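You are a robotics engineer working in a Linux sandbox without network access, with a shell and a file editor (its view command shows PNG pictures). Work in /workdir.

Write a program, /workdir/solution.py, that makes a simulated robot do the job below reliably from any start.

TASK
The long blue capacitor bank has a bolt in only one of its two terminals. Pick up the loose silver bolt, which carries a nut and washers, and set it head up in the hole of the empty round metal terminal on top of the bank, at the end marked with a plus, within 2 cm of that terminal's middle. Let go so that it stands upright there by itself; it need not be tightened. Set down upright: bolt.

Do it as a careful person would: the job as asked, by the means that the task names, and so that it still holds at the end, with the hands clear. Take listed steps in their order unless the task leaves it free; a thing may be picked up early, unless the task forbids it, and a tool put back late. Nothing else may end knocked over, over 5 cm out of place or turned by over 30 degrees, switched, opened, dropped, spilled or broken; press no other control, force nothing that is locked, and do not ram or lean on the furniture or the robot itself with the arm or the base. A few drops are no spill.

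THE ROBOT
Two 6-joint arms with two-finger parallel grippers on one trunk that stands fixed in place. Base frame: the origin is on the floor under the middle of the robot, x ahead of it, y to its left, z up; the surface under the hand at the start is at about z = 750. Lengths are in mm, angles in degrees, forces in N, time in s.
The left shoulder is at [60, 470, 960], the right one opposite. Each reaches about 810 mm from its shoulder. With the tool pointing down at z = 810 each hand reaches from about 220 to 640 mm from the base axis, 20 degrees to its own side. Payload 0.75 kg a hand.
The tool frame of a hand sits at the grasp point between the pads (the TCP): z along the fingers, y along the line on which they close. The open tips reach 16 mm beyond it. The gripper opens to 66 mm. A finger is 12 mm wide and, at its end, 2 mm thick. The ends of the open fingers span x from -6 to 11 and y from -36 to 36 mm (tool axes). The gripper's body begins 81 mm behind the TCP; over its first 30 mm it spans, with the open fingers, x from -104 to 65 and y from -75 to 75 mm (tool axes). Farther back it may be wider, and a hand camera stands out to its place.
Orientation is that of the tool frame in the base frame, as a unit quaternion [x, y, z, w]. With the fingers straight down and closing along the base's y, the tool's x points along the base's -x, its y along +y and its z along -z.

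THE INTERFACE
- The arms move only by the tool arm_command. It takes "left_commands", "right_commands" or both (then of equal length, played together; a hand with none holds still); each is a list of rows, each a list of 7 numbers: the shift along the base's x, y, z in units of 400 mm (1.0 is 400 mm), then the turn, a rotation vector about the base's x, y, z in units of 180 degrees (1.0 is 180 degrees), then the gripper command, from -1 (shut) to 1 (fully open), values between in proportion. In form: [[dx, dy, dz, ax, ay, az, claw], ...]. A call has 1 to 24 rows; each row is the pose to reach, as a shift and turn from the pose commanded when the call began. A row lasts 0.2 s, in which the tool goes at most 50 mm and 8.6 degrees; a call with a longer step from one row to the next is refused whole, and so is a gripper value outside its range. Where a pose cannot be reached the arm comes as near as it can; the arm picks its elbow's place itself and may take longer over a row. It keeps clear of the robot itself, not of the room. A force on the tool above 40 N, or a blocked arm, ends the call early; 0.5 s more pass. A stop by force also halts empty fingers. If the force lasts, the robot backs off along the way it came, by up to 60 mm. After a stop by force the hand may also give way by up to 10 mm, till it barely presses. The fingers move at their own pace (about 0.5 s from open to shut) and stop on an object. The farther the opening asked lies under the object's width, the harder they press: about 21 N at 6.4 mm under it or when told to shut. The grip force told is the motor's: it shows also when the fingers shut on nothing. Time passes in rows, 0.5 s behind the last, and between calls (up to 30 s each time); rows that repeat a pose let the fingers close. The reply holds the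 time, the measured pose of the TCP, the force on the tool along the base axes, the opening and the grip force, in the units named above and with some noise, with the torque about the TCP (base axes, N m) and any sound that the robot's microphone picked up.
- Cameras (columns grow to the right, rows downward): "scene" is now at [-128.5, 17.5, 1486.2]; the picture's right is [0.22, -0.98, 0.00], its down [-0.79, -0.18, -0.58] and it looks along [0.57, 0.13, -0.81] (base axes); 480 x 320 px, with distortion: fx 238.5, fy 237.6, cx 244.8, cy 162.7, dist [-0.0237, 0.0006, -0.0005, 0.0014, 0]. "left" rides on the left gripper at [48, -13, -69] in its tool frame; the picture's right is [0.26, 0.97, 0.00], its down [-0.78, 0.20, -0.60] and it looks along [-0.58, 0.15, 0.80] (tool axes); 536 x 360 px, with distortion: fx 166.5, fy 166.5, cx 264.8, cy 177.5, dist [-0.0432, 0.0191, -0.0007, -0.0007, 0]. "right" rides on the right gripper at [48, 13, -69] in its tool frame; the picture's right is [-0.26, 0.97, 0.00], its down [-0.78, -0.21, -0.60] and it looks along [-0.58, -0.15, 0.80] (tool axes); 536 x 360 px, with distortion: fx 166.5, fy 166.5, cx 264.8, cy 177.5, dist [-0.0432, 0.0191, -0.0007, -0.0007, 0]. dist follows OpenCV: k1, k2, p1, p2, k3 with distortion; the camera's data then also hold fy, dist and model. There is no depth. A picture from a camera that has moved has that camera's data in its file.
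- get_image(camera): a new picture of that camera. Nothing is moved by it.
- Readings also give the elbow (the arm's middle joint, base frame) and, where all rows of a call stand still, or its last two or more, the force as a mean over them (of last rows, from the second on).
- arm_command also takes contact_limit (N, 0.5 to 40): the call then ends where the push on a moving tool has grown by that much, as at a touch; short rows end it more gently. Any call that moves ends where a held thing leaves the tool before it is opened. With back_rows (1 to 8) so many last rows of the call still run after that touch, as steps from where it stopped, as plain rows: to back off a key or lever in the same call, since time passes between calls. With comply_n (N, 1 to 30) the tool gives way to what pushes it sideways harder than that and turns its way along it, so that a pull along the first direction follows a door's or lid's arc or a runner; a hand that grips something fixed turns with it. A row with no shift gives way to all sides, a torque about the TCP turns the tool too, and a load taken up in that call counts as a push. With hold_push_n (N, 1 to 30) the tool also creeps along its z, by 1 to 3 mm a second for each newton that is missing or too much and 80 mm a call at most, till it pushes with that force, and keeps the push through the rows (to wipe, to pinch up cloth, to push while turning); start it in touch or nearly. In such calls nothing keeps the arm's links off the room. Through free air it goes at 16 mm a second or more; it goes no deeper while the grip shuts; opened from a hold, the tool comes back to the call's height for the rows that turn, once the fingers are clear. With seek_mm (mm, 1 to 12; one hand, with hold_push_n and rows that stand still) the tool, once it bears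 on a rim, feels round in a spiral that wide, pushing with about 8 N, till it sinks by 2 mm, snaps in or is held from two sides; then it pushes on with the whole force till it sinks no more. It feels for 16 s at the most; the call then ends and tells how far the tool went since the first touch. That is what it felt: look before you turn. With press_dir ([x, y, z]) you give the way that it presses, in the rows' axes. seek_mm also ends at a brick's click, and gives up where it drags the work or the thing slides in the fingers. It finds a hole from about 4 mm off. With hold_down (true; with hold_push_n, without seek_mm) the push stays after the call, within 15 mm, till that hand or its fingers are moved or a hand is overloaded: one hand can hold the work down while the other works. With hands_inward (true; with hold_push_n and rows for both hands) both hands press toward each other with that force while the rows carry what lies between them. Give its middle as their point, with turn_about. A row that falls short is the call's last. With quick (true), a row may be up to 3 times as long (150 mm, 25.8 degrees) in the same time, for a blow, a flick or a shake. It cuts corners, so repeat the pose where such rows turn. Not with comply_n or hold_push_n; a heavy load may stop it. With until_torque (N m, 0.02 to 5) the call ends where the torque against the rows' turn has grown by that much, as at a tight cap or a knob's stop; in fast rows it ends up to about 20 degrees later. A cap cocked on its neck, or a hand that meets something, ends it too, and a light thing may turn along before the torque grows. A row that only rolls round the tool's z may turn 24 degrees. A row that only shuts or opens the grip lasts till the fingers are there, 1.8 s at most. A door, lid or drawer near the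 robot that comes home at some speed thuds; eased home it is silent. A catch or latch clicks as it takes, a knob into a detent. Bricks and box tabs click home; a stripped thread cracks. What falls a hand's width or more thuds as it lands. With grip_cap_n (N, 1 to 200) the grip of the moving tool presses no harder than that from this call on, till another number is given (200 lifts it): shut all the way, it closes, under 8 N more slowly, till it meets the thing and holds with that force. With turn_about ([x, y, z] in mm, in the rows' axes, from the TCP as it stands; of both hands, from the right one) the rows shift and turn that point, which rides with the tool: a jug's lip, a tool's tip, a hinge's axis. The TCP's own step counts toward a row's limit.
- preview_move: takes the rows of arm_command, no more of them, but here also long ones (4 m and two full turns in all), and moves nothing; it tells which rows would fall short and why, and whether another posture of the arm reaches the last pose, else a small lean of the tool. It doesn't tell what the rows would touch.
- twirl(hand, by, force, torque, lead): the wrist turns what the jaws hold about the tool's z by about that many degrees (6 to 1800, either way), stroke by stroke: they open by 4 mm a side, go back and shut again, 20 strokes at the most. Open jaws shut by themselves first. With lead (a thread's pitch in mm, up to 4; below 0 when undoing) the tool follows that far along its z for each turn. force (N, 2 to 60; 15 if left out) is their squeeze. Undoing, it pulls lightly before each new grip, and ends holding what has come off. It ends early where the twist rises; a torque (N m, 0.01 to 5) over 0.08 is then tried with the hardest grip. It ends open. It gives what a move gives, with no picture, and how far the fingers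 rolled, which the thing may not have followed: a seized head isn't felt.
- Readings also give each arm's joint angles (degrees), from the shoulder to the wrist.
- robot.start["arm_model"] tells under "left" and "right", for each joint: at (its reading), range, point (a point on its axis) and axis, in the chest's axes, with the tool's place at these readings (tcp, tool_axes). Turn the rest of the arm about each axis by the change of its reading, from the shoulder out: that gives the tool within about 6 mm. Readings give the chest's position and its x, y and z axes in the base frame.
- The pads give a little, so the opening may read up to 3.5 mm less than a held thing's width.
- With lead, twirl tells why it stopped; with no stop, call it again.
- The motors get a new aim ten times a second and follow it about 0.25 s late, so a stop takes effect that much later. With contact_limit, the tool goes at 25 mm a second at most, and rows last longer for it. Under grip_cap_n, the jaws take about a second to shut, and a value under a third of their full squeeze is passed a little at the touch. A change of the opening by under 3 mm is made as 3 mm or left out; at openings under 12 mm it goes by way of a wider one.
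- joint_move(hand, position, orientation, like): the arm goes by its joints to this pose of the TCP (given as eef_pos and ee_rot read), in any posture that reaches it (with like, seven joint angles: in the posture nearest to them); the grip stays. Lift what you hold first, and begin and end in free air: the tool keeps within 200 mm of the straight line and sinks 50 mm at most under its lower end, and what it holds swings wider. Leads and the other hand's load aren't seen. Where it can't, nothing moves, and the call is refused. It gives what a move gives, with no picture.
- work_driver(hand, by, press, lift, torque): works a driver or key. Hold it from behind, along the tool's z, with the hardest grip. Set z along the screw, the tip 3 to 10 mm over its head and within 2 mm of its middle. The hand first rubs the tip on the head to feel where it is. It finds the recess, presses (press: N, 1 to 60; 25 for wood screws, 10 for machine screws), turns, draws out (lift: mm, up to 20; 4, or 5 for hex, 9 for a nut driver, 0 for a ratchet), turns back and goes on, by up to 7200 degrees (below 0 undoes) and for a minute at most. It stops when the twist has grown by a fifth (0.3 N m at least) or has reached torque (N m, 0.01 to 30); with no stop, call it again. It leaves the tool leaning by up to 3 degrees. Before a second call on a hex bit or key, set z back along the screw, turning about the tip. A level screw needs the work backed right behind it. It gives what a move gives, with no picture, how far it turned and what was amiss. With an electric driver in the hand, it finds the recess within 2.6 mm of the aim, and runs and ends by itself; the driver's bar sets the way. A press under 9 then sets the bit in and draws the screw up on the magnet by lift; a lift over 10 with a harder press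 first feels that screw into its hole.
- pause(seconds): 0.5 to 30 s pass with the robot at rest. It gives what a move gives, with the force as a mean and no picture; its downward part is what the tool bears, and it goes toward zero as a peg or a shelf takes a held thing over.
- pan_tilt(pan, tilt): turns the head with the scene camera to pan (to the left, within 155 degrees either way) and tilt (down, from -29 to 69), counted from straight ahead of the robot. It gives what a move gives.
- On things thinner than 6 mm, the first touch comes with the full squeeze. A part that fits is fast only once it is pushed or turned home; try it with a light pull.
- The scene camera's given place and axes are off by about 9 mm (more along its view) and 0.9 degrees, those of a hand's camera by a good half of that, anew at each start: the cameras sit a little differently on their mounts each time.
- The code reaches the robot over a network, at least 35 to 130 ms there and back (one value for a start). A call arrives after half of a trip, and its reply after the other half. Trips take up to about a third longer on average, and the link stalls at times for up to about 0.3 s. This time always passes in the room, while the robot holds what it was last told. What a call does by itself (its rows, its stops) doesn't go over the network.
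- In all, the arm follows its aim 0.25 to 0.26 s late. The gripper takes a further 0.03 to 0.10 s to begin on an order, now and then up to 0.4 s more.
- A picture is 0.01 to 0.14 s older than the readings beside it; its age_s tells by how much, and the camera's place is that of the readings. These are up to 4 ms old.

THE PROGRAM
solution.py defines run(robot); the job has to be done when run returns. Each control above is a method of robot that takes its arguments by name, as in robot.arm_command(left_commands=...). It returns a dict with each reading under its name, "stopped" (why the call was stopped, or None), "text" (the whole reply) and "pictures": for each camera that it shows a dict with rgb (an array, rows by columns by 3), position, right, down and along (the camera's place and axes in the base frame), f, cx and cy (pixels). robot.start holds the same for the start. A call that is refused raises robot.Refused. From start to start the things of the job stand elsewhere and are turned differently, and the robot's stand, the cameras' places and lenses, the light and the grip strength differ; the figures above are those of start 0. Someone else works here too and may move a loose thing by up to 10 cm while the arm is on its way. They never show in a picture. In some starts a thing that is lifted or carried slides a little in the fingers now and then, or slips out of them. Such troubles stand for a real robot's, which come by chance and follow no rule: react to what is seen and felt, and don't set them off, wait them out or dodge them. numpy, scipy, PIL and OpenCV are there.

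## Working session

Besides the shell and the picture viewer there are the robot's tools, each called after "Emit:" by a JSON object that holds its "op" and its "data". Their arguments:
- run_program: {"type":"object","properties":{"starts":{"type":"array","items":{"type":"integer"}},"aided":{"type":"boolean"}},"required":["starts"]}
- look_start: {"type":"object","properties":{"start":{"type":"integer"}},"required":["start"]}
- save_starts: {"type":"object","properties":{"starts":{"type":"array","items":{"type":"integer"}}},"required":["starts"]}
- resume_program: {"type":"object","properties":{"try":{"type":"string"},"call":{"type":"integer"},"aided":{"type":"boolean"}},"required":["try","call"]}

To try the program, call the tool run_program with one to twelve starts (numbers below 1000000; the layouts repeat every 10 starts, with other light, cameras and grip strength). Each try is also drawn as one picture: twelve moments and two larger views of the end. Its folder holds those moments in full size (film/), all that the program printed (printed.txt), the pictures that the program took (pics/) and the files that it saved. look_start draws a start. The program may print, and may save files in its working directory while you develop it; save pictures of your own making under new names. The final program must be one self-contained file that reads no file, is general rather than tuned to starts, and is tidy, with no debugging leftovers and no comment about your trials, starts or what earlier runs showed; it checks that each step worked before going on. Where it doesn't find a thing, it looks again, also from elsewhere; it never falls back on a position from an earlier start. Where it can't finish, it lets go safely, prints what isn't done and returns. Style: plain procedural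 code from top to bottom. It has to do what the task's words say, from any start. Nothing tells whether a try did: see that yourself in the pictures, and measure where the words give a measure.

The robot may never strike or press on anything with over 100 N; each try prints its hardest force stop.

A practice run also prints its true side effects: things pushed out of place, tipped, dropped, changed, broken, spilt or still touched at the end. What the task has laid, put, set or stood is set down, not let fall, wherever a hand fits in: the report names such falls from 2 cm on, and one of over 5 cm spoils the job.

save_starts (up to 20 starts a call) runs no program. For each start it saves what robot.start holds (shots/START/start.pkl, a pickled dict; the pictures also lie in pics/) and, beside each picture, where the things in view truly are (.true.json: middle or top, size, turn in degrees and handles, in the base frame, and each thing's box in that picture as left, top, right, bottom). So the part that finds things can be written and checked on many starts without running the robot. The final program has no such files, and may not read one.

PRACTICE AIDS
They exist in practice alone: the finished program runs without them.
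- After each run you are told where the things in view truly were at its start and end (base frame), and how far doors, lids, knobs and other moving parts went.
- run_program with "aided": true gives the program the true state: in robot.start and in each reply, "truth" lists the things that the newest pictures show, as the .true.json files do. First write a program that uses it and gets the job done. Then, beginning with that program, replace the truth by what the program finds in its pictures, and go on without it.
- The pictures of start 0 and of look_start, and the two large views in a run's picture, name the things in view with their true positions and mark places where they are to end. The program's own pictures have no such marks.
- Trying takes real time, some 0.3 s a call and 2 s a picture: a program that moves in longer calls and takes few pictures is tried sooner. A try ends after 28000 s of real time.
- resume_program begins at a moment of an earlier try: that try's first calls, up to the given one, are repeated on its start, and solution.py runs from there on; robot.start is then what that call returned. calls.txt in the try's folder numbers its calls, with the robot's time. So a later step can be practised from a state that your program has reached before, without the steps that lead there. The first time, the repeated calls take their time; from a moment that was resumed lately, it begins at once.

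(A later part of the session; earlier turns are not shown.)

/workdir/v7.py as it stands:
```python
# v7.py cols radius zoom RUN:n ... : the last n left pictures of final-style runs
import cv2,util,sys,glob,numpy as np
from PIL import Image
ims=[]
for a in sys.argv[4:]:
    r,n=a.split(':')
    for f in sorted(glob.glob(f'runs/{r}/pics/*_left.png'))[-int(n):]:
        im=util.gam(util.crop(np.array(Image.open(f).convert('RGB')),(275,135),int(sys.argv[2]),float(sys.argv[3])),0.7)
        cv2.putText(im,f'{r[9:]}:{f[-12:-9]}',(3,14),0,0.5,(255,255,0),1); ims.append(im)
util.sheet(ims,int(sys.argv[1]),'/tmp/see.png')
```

Emit:
{"op": "run_program", "data": {"starts": [300,301,302,303,304,305,306,307,308,309]}}

```text
start 300: the program ran to its end; ended at 65 s after 52 calls; force stops 0; side effects: none; picture: runs/071_start300/film.png
truly, at the start (base frame, mm): plus terminal bolt middle [248.0, 105.0, 776.0], turned -128.0 degrees; supercapacitor bank middle [335.0, 49.0, 821.0], turned -82.0 degrees; fan rotor middle [246.0, 428.0, 858.0], turned to -0.0 degrees (shut 0.0, open 360.0); load resistor middle [380.0, -430.0, 757.0], turned -78.0 degrees; test lamp middle [500.0, -450.0, 771.0], turned -98.0 degrees; hand fan middle [246.0, 428.0, 831.0], turned 51.0 degrees; glass fuse middle [470.0, -535.0, 753.0], turned -65.0 degrees; spanner middle [270.0, -500.0, 754.0], turned -82.0 degrees; ceramic fuse middle [510.0, -547.0, 753.0], turned -105.0 degrees; marker pen middle [370.0, -640.0, 759.0], turned 7.0 degrees; red tape marker middle [355.0, 369.0, 776.0], turned -91.0 degrees; adapter plus wire middle [369.0, 392.0, 779.0]; nine-volt battery middle [620.0, -415.0, 774.0], turned -80.0 degrees; round battery middle [600.0, -540.0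, 757.0], turned -82.0 degrees; black alligator clip lever middle [352.0, -260.0, 756.0], turned to -0.0 degrees (shut 0.0, open 38.0); adapter plus wire middle [352.0, 322.0, 759.0]
truly, at the end (base frame, mm): plus terminal bolt middle [313.0, 206.0, 919.0], turned -136.0 degrees; supercapacitor bank middle [335.0, 49.0, 821.0], turned -82.0 degrees; plus terminal nut middle [313.0, 206.0, 908.0], turned to 90.0 degrees (shut 0.0, open 7862.0); plus spring washer middle [313.0, 206.0, 904.0], slid to 0.3 (shut 0.0, open 28.0); plus terminal washer middle [313.0, 206.0, 901.0], slid to -0.2 (shut 0.0, open 27.0); fan rotor middle [246.0, 428.0, 858.0], turned to -0.0 degrees (shut 0.0, open 360.0); hand fan middle [246.0, 428.0, 831.0], turned 51.0 degrees; red tape marker middle [355.0, 369.0, 776.0], turned -91.0 degrees; power adapter middle [486.0, 322.0, 791.0], turned -115.0 degrees; adapter plus wire middle [369.0, 392.0, 779.0]; fan button middle [260.0, 417.0, 792.0], slid to -0.0 (shut 0.0, open 2.0); adapter plus wire middle [352.0, 322.0, 759.0]; power strip middle [427.0, 374.0, 766.0], turned -115.0 degrees; taped splice middle [374.0, 273.0, 755.0], turned -90.0 degrees; load resistor middle [380.0, -430.0, 757.0], turned -78.0 degrees; adapter cord middle [488.0, 238.0, 771.0]
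truly, parts that move: fan rotor turns from 0 (shut) to 360 (open) degrees: -0 at the start, -0 to -0 on the way, -0 at the end; black alligator clip lever turns from 0 (shut) to 38 (open) degrees: -0 at the start, -0 to -0 on the way, -0 at the end; red alligator clip lever turns from 0 (shut) to 38 (open) degrees: -0 at the start, -0 to -0 on the way, -0 at the end; minus terminal washer slides from 0 (shut) to 43 (open) mm: -0 at the start, -0 to -0 on the way, -0 at the end; plus terminal washer slides from 0 (shut) to 27 (open) mm: -0.2 at the start, -0.2 to -0.2 on the way, -0.2 at the end; pliers handle turns from 0 (shut) to 34 (open) degrees: 5 at the start, 5 to 5 on the way, 5 at the end; plus terminal nut turns from 0 (shut) to 7862 (open) degrees: 90 at the start, 90 to 90 on the way, 90 at the end; plus spring washer slides from 0 (shut) to 28 (open) mm: 0.3 at the start, 0.3 to 0.3 on the way, 0.3 at the end
The bolt stands in the plus terminal.

start 301: the program ran to its end; ended at 91 s after 77 calls; force stops 0; side effects: none; picture: runs/071_start301/film.png
truly, at the start (base frame, mm): plus terminal bolt middle [302.0, -20.0, 776.0], turned -111.0 degrees; supercapacitor bank middle [385.0, 49.0, 821.0], turned -82.0 degrees; minus terminal bolt middle [409.0, -117.0, 919.0], turned -82.0 degrees; minus terminal nut middle [409.0, -117.0, 900.0], turned to 90.0 degrees (shut 0.0, open 12470.0); minus terminal washer middle [409.0, -117.0, 894.0], slid to -0.0 (shut 0.0, open 43.0); plus terminal nut middle [302.0, -20.0, 765.0], turned to 90.0 degrees (shut 0.0, open 7862.0); plus terminal washer middle [302.0, -20.0, 758.0], slid to -0.2 (shut 0.0, open 27.0); pliers handle middle [317.0, -197.0, 756.0], turned to 5.0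 degrees (shut 0.0, open 34.0); pliers middle [338.0, -199.0, 756.0], turned 81.0 degrees; fan rotor middle [296.0, 428.0, 858.0], turned to -0.0 degrees (shut 0.0, open 360.0); adapter minus wire middle [480.0, 66.0, 752.0]; black meter lead middle [516.0, 22.0, 762.0]; hand fan middle [296.0, 428.0, 831.0], turned 51.0 degrees; red meter lead middle [518.0, 43.0, 764.0]; black banana plug middle [551.0, -68.0, 783.0], turned -97.0 degrees; red banana plug middle [554.0, -49.0, 783.0], turned -97.0 degrees
truly, at the end (base frame, mm): plus terminal bolt middle [363.0, 206.0, 919.0], turned -121.0 degrees; supercapacitor bank middle [385.0, 49.0, 821.0], turned -82.0 degrees; plus terminal nut middle [363.0, 206.0, 908.0], turned to 90.0 degrees (shut 0.0, open 7862.0); plus spring washer middle [363.0, 206.0, 904.0], slid to 0.3 (shut 0.0, open 28.0); plus terminal washer middle [363.0, 206.0, 901.0], slid to -0.2 (shut 0.0, open 27.0); fan rotor middle [296.0, 428.0, 858.0], turned to -0.0 degrees (shut 0.0, open 360.0); hand fan middle [296.0, 428.0, 831.0], turned 51.0 degrees; fan button middle [310.0, 417.0, 792.0], slid to -0.0 (shut 0.0, open 2.0); red tape marker middle [405.0, 369.0, 776.0], turned -91.0 degrees; adapter plus wire middle [419.0, 392.0, 779.0]; minus terminal bolt middle [408.0, -117.0, 919.0], turned -82.0 degrees; adapter plus wire middle [402.0, 322.0, 759.0]; power adapter middle [536.0, 322.0, 791.0], turned -115.0 degrees; power strip middle [477.0, 374.0, 766.0], turned -115.0 degrees; minus terminal nut middle [408.0, -117.0, 900.0], turned to 90.0 degrees (shut 0.0, open 12470.0); fan stand middle [296.0, 428.0, 763.0], turned 51.0 degrees
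truly, parts that move: minus terminal nut turns from 0 (shut) to 12470 (open) degrees: 90 at the start, 90 to 90 on the way, 90 at the end; minus terminal washer slides from 0 (shut) to 43 (open) mm: -0 at the start, -0 to -0 on the way, -0 at the end; plus terminal nut turns from 0 (shut) to 7862 (open) degrees: 90 at the start, 90 to 90 on the way, 90 at the end; plus terminal washer slides from 0 (shut) to 27 (open) mm: -0.2 at the start, -0.2 to -0.2 on the way, -0.2 at the end; pliers handle turns from 0 (shut) to 34 (open) degrees: 5 at the start, 5 to 5 on the way, 5 at the end; fan rotor turns from 0 (shut) to 360 (open) degrees: -0 at the start, -0 to -0 on the way, -0 at the end; red alligator clip lever turns from 0 (shut) to 38 (open) degrees: -0 at the start, -0 to -0 on the way, -0 at the end; black alligator clip lever turns from 0 (shut) to 38 (open) degrees: -0 at the start, -0 to -0 on the way, -0 at the end
The bolt stands in the plus terminal.

start 302: the program ran to its end; ended at 68 s after 52 calls; force stops 0; side effects: none; picture: runs/071_start302/film.png
truly, at the start (base frame, mm): plus terminal bolt middle [302.0, 42.0, 776.0], turned -154.0 degrees; supercapacitor bank middle [385.0, 49.0, 821.0], turned -82.0 degrees; minus terminal bolt middle [409.0, -117.0, 919.0], turned -82.0 degrees; minus terminal nut middle [409.0, -117.0, 900.0], turned to 90.0 degrees (shut 0.0, open 12470.0); minus terminal washer middle [409.0, -117.0, 894.0], slid to -0.0 (shut 0.0, open 43.0); hand fan middle [296.0, 428.0, 831.0], turned 51.0 degrees; plus terminal washer middle [302.0, 42.0, 758.0], slid to -0.2 (shut 0.0, open 27.0); fan button middle [310.0, 416.0, 792.0], slid to -0.0 (shut 0.0, open 2.0); pliers handle middle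 [317.0, -197.0, 756.0], turned to 5.0 degrees (shut 0.0, open 34.0); adapter plus wire middle [419.0, 392.0, 779.0]; pliers middle [338.0, -199.0, 756.0], turned 81.0 degrees; red tape marker middle [405.0, 368.0, 776.0], turned -91.0 degrees; fan stand middle [297.0, 427.0, 763.0], turned 51.0 degrees; adapter minus wire middle [480.0, 66.0, 752.0]; power strip middle [477.0, 374.0, 766.0], turned -115.0 degrees; power adapter middle [536.0, 322.0, 791.0], turned -115.0 degrees
truly, at the end (base frame, mm): plus terminal bolt middle [363.0, 206.0, 919.0], turned -159.0 degrees; supercapacitor bank middle [385.0, 49.0, 821.0], turned -82.0 degrees; plus terminal nut middle [363.0, 206.0, 908.0], turned to 90.0 degrees (shut 0.0, open 7862.0); plus spring washer middle [363.0, 206.0, 904.0], slid to 0.3 (shut 0.0, open 28.0); plus terminal washer middle [363.0, 206.0, 901.0], slid to -0.2 (shut 0.0, open 27.0); fan rotor middle [296.0, 428.0, 858.0], turned to -0.0 degrees (shut 0.0, open 360.0); hand fan middle [296.0, 428.0, 831.0], turned 51.0 degrees; fan button middle [310.0, 416.0, 792.0], slid to -0.0 (shut 0.0, open 2.0); red tape marker middle [405.0, 368.0, 776.0], turned -91.0 degrees; adapter plus wire middle [419.0, 392.0, 779.0]; minus terminal bolt middle [409.0, -117.0, 919.0], turned -82.0 degrees; adapter plus wire middle [402.0, 322.0, 759.0]; power adapter middle [536.0, 322.0, 791.0], turned -115.0 degrees; power strip middle [477.0, 374.0, 766.0], turned -115.0 degrees; minus terminal nut middle [409.0, -117.0, 900.0], turned to 90.0 degrees (shut 0.0, open 12470.0); fan stand middle [297.0, 427.0, 763.0], turned 51.0 degrees
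truly, parts that move: minus terminal nut turns from 0 (shut) to 12470 (open) degrees: 90 at the start, 90 to 90 on the way, 90 at the end; minus terminal washer slides from 0 (shut) to 43 (open) mm: -0 at the start, -0 to -0 on the way, -0 at the end; plus terminal washer slides from 0 (shut) to 27 (open) mm: -0.2 at the start, -0.2 to -0.2 on the way, -0.2 at the end; fan button slides from 0 (shut) to 2 (open) mm: -0 at the start, -0 to -0 on the way, -0 at the end; pliers handle turns from 0 (shut) to 34 (open) degrees: 5 at the start, 5 to 5 on the way, 5 at the end; red alligator clip lever turns from 0 (shut) to 38 (open) degrees: -0 at the start, -0 to -0 on the way, -0 at the end; red probe-end clip lever turns from 0 (shut) to 38 (open) degrees: 3.4 at the start, 3.4 to 3.4 on the way, 3.4 at the end; black alligator clip lever turns from 0 (shut) to 38 (open) degrees: -0 at the start, -0 to -0 on the way, -0 at the end
The bolt stands in the plus terminal.

start 303: the program ran to its end; ended at 63 s after 51 calls; force stops 0; side effects: none; picture: runs/071_start303/film.png
truly, at the start (base frame, mm): plus terminal bolt middle [304.0, 30.0, 776.0], turned 174.0 degrees; supercapacitor bank middle [385.0, 99.0, 821.0], turned -82.0 degrees; spanner middle [320.0, -450.0, 754.0], turned -82.0 degrees; load resistor middle [430.0, -380.0, 757.0], turned -78.0 degrees; marker pen middle [420.0, -590.0, 759.0], turned 7.0 degrees; glass fuse middle [520.0, -485.0, 753.0], turned -65.0 degrees; test lamp middle [550.0, -400.0, 771.0], turned -98.0 degrees; ceramic fuse middle [560.0, -497.0, 753.0], turned -105.0 degrees; fan rotor middle [296.0, 478.0, 858.0], turned to -0.0 degrees (shut 0.0, open 360.0); pen middle [400.0, -660.0,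 755.0], turned -6.0 degrees; hand fan middle [296.0, 478.0, 831.0], turned 51.0 degrees; round battery middle [650.0, -490.0, 757.0], turned -82.0 degrees; black alligator clip lever middle [402.0, -210.0, 756.0], turned to -0.0 degrees (shut 0.0, open 38.0); black alligator clip middle [409.0, -207.0, 756.0], turned 138.0 degrees; nine-volt battery middle [682.0, -415.0, 774.0], turned -105.0 degrees; nine-volt battery middle [670.0, -365.0, 774.0], turned -80.0 degrees
truly, at the end (base frame, mm): plus terminal bolt middle [363.0, 256.0, 919.0], turned 170.0 degrees; supercapacitor bank middle [385.0, 99.0, 821.0], turned -82.0 degrees; plus terminal nut middle [363.0, 256.0, 908.0], turned to 90.0 degrees (shut 0.0, open 7862.0); plus spring washer middle [363.0, 256.0, 904.0], slid to 0.3 (shut 0.0, open 28.0); plus terminal washer middle [363.0, 256.0, 901.0], slid to -0.2 (shut 0.0, open 27.0); fan rotor middle [296.0, 478.0, 858.0], turned to -0.0 degrees (shut 0.0, open 360.0); hand fan middle [296.0, 478.0, 831.0], turned 51.0 degrees; red tape marker middle [405.0, 419.0, 776.0], turned -91.0 degrees; fan button middle [310.0, 467.0, 792.0], slid to -0.0 (shut 0.0, open 2.0); adapter plus wire middle [419.0, 442.0, 779.0]; adapter plus wire middle [402.0, 372.0, 759.0]; power adapter middle [536.0, 372.0, 791.0], turned -115.0 degrees; power strip middle [477.0, 424.0, 766.0], turned -115.0 degrees; spanner middle [320.0, -450.0, 754.0], turned -82.0 degrees; load resistor middle [430.0, -380.0, 757.0], turned -78.0 degrees; adapter cord middle [538.0, 288.0, 771.0]
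truly, parts that move: fan rotor turns from 0 (shut) to 360 (open) degrees: -0 at the start, -0 to -0 on the way, -0 at the end; black alligator clip lever turns from 0 (shut) to 38 (open) degrees: -0 at the start, -0 to -0 on the way, -0 at the end; red alligator clip lever turns from 0 (shut) to 38 (open) degrees: -0 at the start, -0 to -0 on the way, -0 at the end; minus terminal nut turns from 0 (shut) to 12470 (open) degrees: 90 at the start, 90 to 90 on the way, 90 at the end; minus terminal washer slides from 0 (shut) to 43 (open) mm: -0 at the start, -0 to -0 on the way, -0 at the end; plus terminal nut turns from 0 (shut) to 7862 (open) degrees: 90 at the start, 90 to 90 on the way, 90 at the end; plus terminal washer slides from 0 (shut) to 27 (open) mm: -0.2 at the start, -0.2 to -0.2 on the way, -0.2 at the end; multimeter range dial turns from 0 (shut) to 180 (open) degrees: 54 at the start, 54 to 54 on the way, 54 at the end
The bolt stands in the plus terminal.

start 304: the program ran to its end; ended at 69 s after 52 calls; force stops 0; side effects: none; picture: runs/071_start304/film.png
truly, at the start (base frame, mm): plus terminal bolt middle [237.0, -12.0, 776.0], turned -114.0 degrees; supercapacitor bank middle [335.0, 49.0, 821.0], turned -82.0 degrees; minus terminal bolt middle [359.0, -117.0, 919.0], turned -82.0 degrees; minus terminal nut middle [359.0, -117.0, 900.0], turned to 90.0 degrees (shut 0.0, open 12470.0); minus terminal washer middle [359.0, -117.0, 894.0], slid to -0.0 (shut 0.0, open 43.0); plus terminal nut middle [237.0, -12.0, 765.0], turned to 90.0 degrees (shut 0.0, open 7862.0); plus terminal washer middle [237.0, -12.0, 758.0], slid to -0.2 (shut 0.0, open 27.0); adapter minus wire middle [430.0, 66.0, 752.0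]; black meter lead middle [466.0, 22.0, 762.0]; red meter lead middle [468.0, 43.0, 764.0]; fan rotor middle [246.0, 428.0, 858.0], turned to -0.0 degrees (shut 0.0, open 360.0); red banana plug middle [504.0, -49.0, 783.0], turned -97.0 degrees; black banana plug middle [501.0, -68.0, 783.0], turned -97.0 degrees; adapter plus wire middle [414.0, 140.0, 754.0]; pliers handle middle [267.0, -197.0, 756.0], turned to 5.0 degrees (shut 0.0, open 34.0); pliers middle [288.0, -199.0, 756.0], turned 81.0 degrees
truly, at the end (base frame, mm): plus terminal bolt middle [313.0, 206.0, 919.0], turned -115.0 degrees; supercapacitor bank middle [335.0, 49.0, 821.0], turned -82.0 degrees; plus terminal nut middle [313.0, 206.0, 908.0], turned to 90.0 degrees (shut 0.0, open 7862.0); plus spring washer middle [313.0, 206.0, 904.0], slid to 0.3 (shut 0.0, open 28.0); plus terminal washer middle [313.0, 206.0, 901.0], slid to -0.2 (shut 0.0, open 27.0); fan rotor middle [246.0, 428.0, 858.0], turned to -0.0 degrees (shut 0.0, open 360.0); hand fan middle [246.0, 428.0, 831.0], turned 51.0 degrees; red tape marker middle [355.0, 368.0, 776.0], turned -91.0 degrees; adapter plus wire middle [369.0, 392.0, 779.0]; power adapter middle [486.0, 322.0, 791.0], turned -115.0 degrees; fan button middle [260.0, 416.0, 792.0], slid to -0.0 (shut 0.0, open 2.0); minus terminal bolt middle [358.0, -117.0, 919.0], turned -82.0 degrees; adapter plus wire middle [352.0, 322.0, 759.0]; power strip middle [427.0, 374.0, 766.0], turned -115.0 degrees; minus terminal nut middle [358.0, -117.0, 900.0], turned to 90.0 degrees (shut 0.0, open 12470.0); taped splice middle [374.0, 272.0, 755.0], turned -90.0 degrees
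truly, parts that move: minus terminal nut turns from 0 (shut) to 12470 (open) degrees: 90 at the start, 90 to 90 on the way, 90 at the end; minus terminal washer slides from 0 (shut) to 43 (open) mm: -0 at the start, -0 to -0 on the way, -0 at the end; plus terminal nut turns from 0 (shut) to 7862 (open) degrees: 90 at the start, 90 to 90 on the way, 90 at the end; plus terminal washer slides from 0 (shut) to 27 (open) mm: -0.2 at the start, -0.2 to -0.2 on the way, -0.2 at the end; fan rotor turns from 0 (shut) to 360 (open) degrees: -0 at the start, -0 to -0 on the way, -0 at the end; pliers handle turns from 0 (shut) to 34 (open) degrees: 5 at the start, 5 to 5 on the way, 5 at the end; black alligator clip lever turns from 0 (shut) to 38 (open) degrees: -0 at the start, -0 to -0 on the way, -0 at the end; red alligator clip lever turns from 0 (shut) to 38 (open) degrees: -0 at the start, -0 to -0 on the way, -0 at the end
The bolt stands in the plus terminal.

start 305: the program ran to its end; ended at 69 s after 53 calls; force stops 0; side effects: none; picture: runs/071_start305/film.png
truly, at the start (base frame, mm): plus terminal bolt middle [340.0, -26.0, 776.0], turned 77.0 degrees; supercapacitor bank middle [435.0, 49.0, 821.0], turned -82.0 degrees; minus terminal bolt middle [459.0, -117.0, 919.0], turned -82.0 degrees; minus terminal nut middle [459.0, -117.0, 900.0], turned to 90.0 degrees (shut 0.0, open 12470.0); minus spring washer middle [459.0, -117.0, 896.0], slid to 0.3 (shut 0.0, open 44.0); minus terminal washer middle [459.0, -117.0, 894.0], slid to -0.0 (shut 0.0, open 43.0); plus terminal nut middle [340.0, -26.0, 765.0], turned to 90.0 degrees (shut 0.0, open 7862.0); plus terminal washer middle [340.0, -26.0, 758.0], slid to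 -0.2 (shut 0.0, open 27.0); fan rotor middle [346.0, 428.0, 858.0], turned to -0.0 degrees (shut 0.0, open 360.0); hand fan middle [346.0, 428.0, 831.0], turned 51.0 degrees; pliers handle middle [367.0, -197.0, 756.0], turned to 5.0 degrees (shut 0.0, open 34.0); pliers middle [388.0, -199.0, 756.0], turned 81.0 degrees; red tape marker middle [455.0, 368.0, 776.0], turned -91.0 degrees; adapter plus wire middle [452.0, 322.0, 759.0]; adapter plus wire middle [469.0, 392.0, 779.0]; adapter plus wire middle [514.0, 140.0, 754.0]
truly, at the end (base frame, mm): plus terminal bolt middle [413.0, 206.0, 919.0], turned 69.0 degrees; supercapacitor bank middle [434.0, 49.0, 821.0], turned -82.0 degrees; plus terminal nut middle [413.0, 206.0, 908.0], turned to 90.0 degrees (shut 0.0, open 7862.0); plus spring washer middle [413.0, 206.0, 904.0], slid to 0.3 (shut 0.0, open 28.0); plus terminal washer middle [413.0, 206.0, 901.0], slid to -0.2 (shut 0.0, open 27.0); fan rotor middle [346.0, 428.0, 858.0], turned to -0.0 degrees (shut 0.0, open 360.0); hand fan middle [346.0, 428.0, 831.0], turned 51.0 degrees; fan button middle [360.0, 416.0, 792.0], slid to -0.0 (shut 0.0, open 2.0); red tape marker middle [455.0, 368.0, 776.0], turned -91.0 degrees; adapter plus wire middle [469.0, 392.0, 779.0]; minus terminal bolt middle [458.0, -117.0, 919.0], turned -82.0 degrees; adapter plus wire middle [452.0, 322.0, 759.0]; red-flagged bare wire end middle [491.0, 422.0, 779.0], turned -90.0 degrees; fan stand middle [347.0, 427.0, 763.0], turned 51.0 degrees; taped splice middle [474.0, 272.0, 755.0], turned -90.0 degrees; minus terminal nut middle [458.0, -117.0, 900.0], turned to 90.0 degrees (shut 0.0, open 12470.0)
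truly, parts that move: minus terminal nut turns from 0 (shut) to 12470 (open) degrees: 90 at the start, 90 to 90 on the way, 90 at the end; minus spring washer slides from 0 (shut) to 44 (open) mm: 0.3 at the start, 0.3 to 0.3 on the way, 0.3 at the end; minus terminal washer slides from 0 (shut) to 43 (open) mm: -0 at the start, -0 to -0 on the way, -0 at the end; plus terminal nut turns from 0 (shut) to 7862 (open) degrees: 90 at the start, 90 to 90 on the way, 90 at the end; plus terminal washer slides from 0 (shut) to 27 (open) mm: -0.2 at the start, -0.2 to -0.2 on the way, -0.2 at the end; fan rotor turns from 0 (shut) to 360 (open) degrees: -0 at the start, -0 to -0 on the way, -0 at the end; pliers handle turns from 0 (shut) to 34 (open) degrees: 5 at the start, 5 to 5 on the way, 5 at the end; black alligator clip lever turns from 0 (shut) to 38 (open) degrees: -0 at the start, -0 to -0 on the way, -0 at the end
The bolt stands in the plus terminal.

start 306: the program ran to its end; ended at 75 s after 59 calls; force stops 0; side effects: none; picture: runs/071_start306/film.png
truly, at the start (base frame, mm): plus terminal bolt middle [237.0, -31.0, 776.0], turned 100.0 degrees; supercapacitor bank middle [335.0, 49.0, 821.0], turned -82.0 degrees; minus terminal bolt middle [359.0, -117.0, 919.0], turned -82.0 degrees; minus terminal nut middle [359.0, -117.0, 900.0], turned to 90.0 degrees (shut 0.0, open 12470.0); minus terminal washer middle [359.0, -117.0, 894.0], slid to -0.0 (shut 0.0, open 43.0); fan rotor middle [246.0, 428.0, 858.0], turned to -0.0 degrees (shut 0.0, open 360.0); plus terminal washer middle [237.0, -31.0, 758.0], slid to -0.2 (shut 0.0, open 27.0); hand fan middle [246.0, 428.0, 831.0], turned 51.0 degrees; red tape marker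 middle [355.0, 369.0, 776.0], turned -91.0 degrees; power adapter middle [486.0, 322.0, 791.0], turned -115.0 degrees; adapter plus wire middle [369.0, 392.0, 779.0]; adapter plus wire middle [352.0, 322.0, 759.0]; taped splice middle [374.0, 273.0, 755.0], turned -90.0 degrees; adapter plus wire middle [405.0, 223.0, 755.0]; red alligator clip middle [423.0, 225.0, 756.0], turned -15.0 degrees; red alligator clip lever middle [428.0, 230.0, 756.0], turned to -0.0 degrees (shut 0.0, open 38.0)
truly, at the end (base frame, mm): plus terminal bolt middle [313.0, 206.0, 919.0], turned 93.0 degrees; supercapacitor bank middle [335.0, 49.0, 821.0], turned -82.0 degrees; plus terminal nut middle [313.0, 206.0, 908.0], turned to 90.0 degrees (shut 0.0, open 7862.0); plus spring washer middle [313.0, 206.0, 904.0], slid to 0.3 (shut 0.0, open 28.0); plus terminal washer middle [313.0, 206.0, 901.0], slid to -0.2 (shut 0.0, open 27.0); fan rotor middle [246.0, 428.0, 858.0], turned to -0.0 degrees (shut 0.0, open 360.0); hand fan middle [246.0, 428.0, 831.0], turned 51.0 degrees; red tape marker middle [355.0, 369.0, 776.0], turned -91.0 degrees; adapter plus wire middle [369.0, 392.0, 779.0]; power adapter middle [486.0, 322.0, 791.0], turned -115.0 degrees; fan button middle [260.0, 417.0, 792.0], slid to -0.0 (shut 0.0, open 2.0); minus terminal bolt middle [359.0, -117.0, 919.0], turned -82.0 degrees; adapter plus wire middle [352.0, 322.0, 759.0]; power strip middle [427.0, 374.0, 766.0], turned -115.0 degrees; minus terminal nut middle [359.0, -117.0, 900.0], turned to 90.0 degrees (shut 0.0, open 12470.0); minus terminal washer middle [359.0, -117.0, 894.0], slid to -0.0 (shut 0.0, open 43.0)
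truly, parts that move: minus terminal nut turns from 0 (shut) to 12470 (open) degrees: 90 at the start, 90 to 90 on the way, 90 at the end; minus terminal washer slides from 0 (shut) to 43 (open) mm: -0 at the start, -0 to -0 on the way, -0 at the end; fan rotor turns from 0 (shut) to 360 (open) degrees: -0 at the start, -0 to -0 on the way, -0 at the end; plus terminal washer slides from 0 (shut) to 27 (open) mm: -0.2 at the start, -0.2 to -0.2 on the way, -0.2 at the end; red alligator clip lever turns from 0 (shut) to 38 (open) degrees: -0 at the start, -0 to -0 on the way, -0 at the end; pliers handle turns from 0 (shut) to 34 (open) degrees: 5 at the start, 5 to 5 on the way, 5 at the end; plus terminal nut turns from 0 (shut) to 7862 (open) degrees: 90 at the start, 90 to 90 on the way, 90 at the end; plus spring washer slides from 0 (shut) to 28 (open) mm: 0.3 at the start, 0.3 to 0.3 on the way, 0.3 at the end
The bolt stands in the plus terminal.

start 307: the program ran to its end; ended at 72 s after 53 calls; force stops 0; side effects: none; picture: runs/071_start307/film.png
truly, at the start (base frame, mm): plus terminal bolt middle [236.0, 2.0, 776.0], turned -88.0 degrees; supercapacitor bank middle [335.0, 49.0, 821.0], turned -82.0 degrees; minus terminal bolt middle [359.0, -117.0, 919.0], turned -82.0 degrees; minus terminal nut middle [359.0, -117.0, 900.0], turned to 90.0 degrees (shut 0.0, open 12470.0); minus terminal washer middle [359.0, -117.0, 894.0], slid to -0.0 (shut 0.0, open 43.0); fan rotor middle [246.0, 428.0, 858.0], turned to -0.0 degrees (shut 0.0, open 360.0); hand fan middle [246.0, 428.0, 831.0], turned 51.0 degrees; plus terminal washer middle [236.0, 2.0, 758.0], slid to -0.2 (shut 0.0, open 27.0); adapter plus wire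 middle [369.0, 392.0, 779.0]; red tape marker middle [355.0, 369.0, 776.0], turned -91.0 degrees; adapter plus wire middle [352.0, 322.0, 759.0]; pliers handle middle [267.0, -197.0, 756.0], turned to 5.0 degrees (shut 0.0, open 34.0); pliers middle [288.0, -199.0, 756.0], turned 81.0 degrees; power adapter middle [486.0, 322.0, 791.0], turned -115.0 degrees; power strip middle [427.0, 374.0, 766.0], turned -115.0 degrees; fan stand middle [246.0, 428.0, 763.0], turned 51.0 degrees
truly, at the end (base frame, mm): plus terminal bolt middle [313.0, 206.0, 919.0], turned -95.0 degrees; supercapacitor bank middle [335.0, 49.0, 821.0], turned -82.0 degrees; plus terminal nut middle [313.0, 206.0, 908.0], turned to 90.0 degrees (shut 0.0, open 7862.0); plus spring washer middle [313.0, 206.0, 904.0], slid to 0.3 (shut 0.0, open 28.0); plus terminal washer middle [313.0, 206.0, 901.0], slid to -0.2 (shut 0.0, open 27.0); fan rotor middle [246.0, 428.0, 858.0], turned to -0.0 degrees (shut 0.0, open 360.0); hand fan middle [246.0, 428.0, 831.0], turned 51.0 degrees; red tape marker middle [355.0, 369.0, 776.0], turned -91.0 degrees; power adapter middle [486.0, 322.0, 791.0], turned -115.0 degrees; adapter plus wire middle [369.0, 392.0, 779.0]; minus terminal bolt middle [359.0, -117.0, 919.0], turned -82.0 degrees; fan button middle [260.0, 417.0, 792.0], slid to -0.0 (shut 0.0, open 2.0); adapter plus wire middle [352.0, 322.0, 759.0]; power strip middle [427.0, 374.0, 766.0], turned -115.0 degrees; minus terminal nut middle [359.0, -117.0, 900.0], turned to 90.0 degrees (shut 0.0, open 12470.0); minus terminal washer middle [359.0, -117.0, 894.0], slid to -0.0 (shut 0.0, open 43.0)
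truly, parts that move: minus terminal nut turns from 0 (shut) to 12470 (open) degrees: 90 at the start, 90 to 90 on the way, 90 at the end; minus terminal washer slides from 0 (shut) to 43 (open) mm: -0 at the start, -0 to -0 on the way, -0 at the end; fan rotor turns from 0 (shut) to 360 (open) degrees: -0 at the start, -0 to -0 on the way, -0 at the end; plus terminal washer slides from 0 (shut) to 27 (open) mm: -0.2 at the start, -0.2 to -0.2 on the way, -0.2 at the end; pliers handle turns from 0 (shut) to 34 (open) degrees: 5 at the start, 5 to 5 on the way, 5 at the end; red alligator clip lever turns from 0 (shut) to 38 (open) degrees: -0 at the start, -0 to -0 on the way, -0 at the end; black alligator clip lever turns from 0 (shut) to 38 (open) degrees: -0 at the start, -0 to -0 on the way, -0 at the end; plus terminal nut turns from 0 (shut) to 7862 (open) degrees: 90 at the start, 90 to 90 on the way, 90 at the end
The bolt stands in the plus terminal.

start 308: the program ran to its end; ended at 90 s after 71 calls; force stops 0; side effects: none; picture: runs/071_start308/film.png
truly, at the start (base frame, mm): plus terminal bolt middle [302.0, -24.0, 776.0], turned 162.0 degrees; supercapacitor bank middle [385.0, 49.0, 821.0], turned -82.0 degrees; minus terminal bolt middle [409.0, -117.0, 919.0], turned -82.0 degrees; minus terminal nut middle [409.0, -117.0, 900.0], turned to 90.0 degrees (shut 0.0, open 12470.0); minus terminal washer middle [409.0, -117.0, 894.0], slid to -0.0 (shut 0.0, open 43.0); fan rotor middle [296.0, 428.0, 858.0], turned to -0.0 degrees (shut 0.0, open 360.0); plus terminal washer middle [302.0, -24.0, 758.0], slid to -0.2 (shut 0.0, open 27.0); hand fan middle [296.0, 428.0, 831.0], turned 51.0 degrees; red tape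 marker middle [405.0, 368.0, 776.0], turned -91.0 degrees; adapter plus wire middle [419.0, 392.0, 779.0]; power adapter middle [536.0, 322.0, 791.0], turned -115.0 degrees; adapter plus wire middle [402.0, 322.0, 759.0]; pliers handle middle [317.0, -197.0, 756.0], turned to 5.0 degrees (shut 0.0, open 34.0); power strip middle [477.0, 374.0, 766.0], turned -115.0 degrees; taped splice middle [424.0, 272.0, 755.0], turned -90.0 degrees; pliers middle [338.0, -199.0, 756.0], turned 81.0 degrees
truly, at the end (base frame, mm): plus terminal bolt middle [363.0, 206.0, 919.0], turned 153.0 degrees; supercapacitor bank middle [385.0, 49.0, 821.0], turned -82.0 degrees; plus terminal nut middle [363.0, 206.0, 908.0], turned to 90.0 degrees (shut 0.0, open 7862.0); plus spring washer middle [363.0, 206.0, 904.0], slid to 0.3 (shut 0.0, open 28.0); plus terminal washer middle [363.0, 206.0, 901.0], slid to -0.2 (shut 0.0, open 27.0); fan rotor middle [296.0, 428.0, 858.0], turned to -0.0 degrees (shut 0.0, open 360.0); hand fan middle [296.0, 428.0, 831.0], turned 51.0 degrees; fan button middle [310.0, 416.0, 792.0], slid to -0.0 (shut 0.0, open 2.0); red tape marker middle [405.0, 368.0, 776.0], turned -91.0 degrees; adapter plus wire middle [419.0, 392.0, 779.0]; adapter plus wire middle [402.0, 322.0, 759.0]; power adapter middle [536.0, 322.0, 791.0], turned -115.0 degrees; minus terminal bolt middle [409.0, -117.0, 919.0], turned -82.0 degrees; power strip middle [477.0, 374.0, 766.0], turned -115.0 degrees; minus terminal nut middle [409.0, -117.0, 900.0], turned to 90.0 degrees (shut 0.0, open 12470.0); fan stand middle [297.0, 427.0, 763.0], turned 51.0 degrees
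truly, parts that move: minus terminal nut turns from 0 (shut) to 12470 (open) degrees: 90 at the start, 90 to 90 on the way, 90 at the end; minus terminal washer slides from 0 (shut) to 43 (open) mm: -0 at the start, -0 to -0 on the way, -0 at the end; fan rotor turns from 0 (shut) to 360 (open) degrees: -0 at the start, -0 to -0 on the way, -0 at the end; plus terminal washer slides from 0 (shut) to 27 (open) mm: -0.2 at the start, -0.2 to -0.2 on the way, -0.2 at the end; pliers handle turns from 0 (shut) to 34 (open) degrees: 5 at the start, 5 to 5 on the way, 5 at the end; red alligator clip lever turns from 0 (shut) to 38 (open) degrees: -0 at the start, -0 to -0 on the way, -0 at the end; plus terminal nut turns from 0 (shut) to 7862 (open) degrees: 90 at the start, 90 to 90 on the way, 90 at the end; plus spring washer slides from 0 (shut) to 28 (open) mm: 0.3 at the start, 0.3 to 0.3 on the way, 0.3 at the end
The bolt stands in the plus terminal.

start 309: the program ran to its end; ended at 65 s after 51 calls; force stops 0; side effects: none; picture: runs/071_start309/film.png
truly, at the start (base frame, mm): plus terminal bolt middle [250.0, 110.0, 776.0], turned 82.0 degrees; supercapacitor bank middle [335.0, 99.0, 821.0], turned -82.0 degrees; glass fuse middle [470.0, -485.0, 753.0], turned -65.0 degrees; load resistor middle [380.0, -380.0, 757.0], turned -78.0 degrees; marker pen middle [370.0, -590.0, 759.0], turned 7.0 degrees; test lamp middle [500.0, -400.0, 771.0], turned -98.0 degrees; ceramic fuse middle [510.0, -497.0, 753.0], turned -105.0 degrees; spanner middle [270.0, -450.0, 754.0], turned -82.0 degrees; pen middle [350.0, -660.0, 755.0], turned -6.0 degrees; round battery middle [600.0, -490.0, 757.0], turned -82.0 degrees; hand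 fan middle [246.0, 478.0, 831.0], turned 51.0 degrees; nine-volt battery middle [632.0, -415.0, 774.0], turned -105.0 degrees; nine-volt battery middle [620.0, -365.0, 774.0], turned -80.0 degrees; round battery middle [635.0, -490.0, 757.0], turned -102.0 degrees; black alligator clip lever middle [352.0, -210.0, 756.0], turned to -0.0 degrees (shut 0.0, open 38.0); black alligator clip middle [359.0, -207.0, 756.0], turned 138.0 degrees
truly, at the end (base frame, mm): plus terminal bolt middle [313.0, 256.0, 919.0], turned 78.0 degrees; supercapacitor bank middle [335.0, 99.0, 821.0], turned -82.0 degrees; plus terminal nut middle [313.0, 256.0, 908.0], turned to 90.0 degrees (shut 0.0, open 7862.0); plus spring washer middle [313.0, 256.0, 904.0], slid to 0.3 (shut 0.0, open 28.0); plus terminal washer middle [313.0, 256.0, 901.0], slid to -0.2 (shut 0.0, open 27.0); fan rotor middle [246.0, 478.0, 858.0], turned to -0.0 degrees (shut 0.0, open 360.0); hand fan middle [246.0, 478.0, 831.0], turned 51.0 degrees; power adapter middle [486.0, 372.0, 791.0], turned -115.0 degrees; red tape marker middle [355.0, 419.0, 776.0], turned -91.0 degrees; adapter plus wire middle [369.0, 442.0, 779.0]; adapter plus wire middle [352.0, 372.0, 759.0]; fan button middle [260.0, 467.0, 792.0], slid to -0.0 (shut 0.0, open 2.0); power strip middle [427.0, 424.0, 766.0], turned -115.0 degrees; adapter cord middle [488.0, 288.0, 771.0]; load resistor middle [380.0, -380.0, 757.0], turned -78.0 degrees; test lamp middle [500.0, -400.0, 771.0], turned -98.0 degrees
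truly, parts that move: black alligator clip lever turns from 0 (shut) to 38 (open) degrees: -0 at the start, -0 to -0 on the way, -0 at the end; minus terminal washer slides from 0 (shut) to 43 (open) mm: -0 at the start, -0 to -0 on the way, -0 at the end; multimeter range dial turns from 0 (shut) to 180 (open) degrees: 54 at the start, 54 to 54 on the way, 54 at the end; black probe-end clip lever turns from 0 (shut) to 38 (open) degrees: 3.1 at the start, 3.1 to 3.1 on the way, 3.1 at the end; plus terminal washer slides from 0 (shut) to 27 (open) mm: -0.2 at the start, -0.2 to -0.2 on the way, -0.2 at the end; fan rotor turns from 0 (shut) to 360 (open) degrees: -0 at the start, -0 to -0 on the way, -0 at the end; red alligator clip lever turns from 0 (shut) to 38 (open) degrees: -0 at the start, -0 to -0 on the way, -0 at the end; pliers handle turns from 0 (shut) to 34 (open) degrees: 5 at the start, 5 to 5 on the way, 5 at the end
The bolt stands in the plus terminal.
```

```bash
cd /workdir && cmp solution.py solution_v6.txt && cmp solution.py runs/071_start300/solution.py && echo same && python v7.py 5 60 2.2 071_start300:1 071_start301:1 071_start302:1 071_start303:1 071_start304:1 071_start305:1 071_start306:1 071_start307:1 071_start308:1 071_start309:1
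```

```text
same
```

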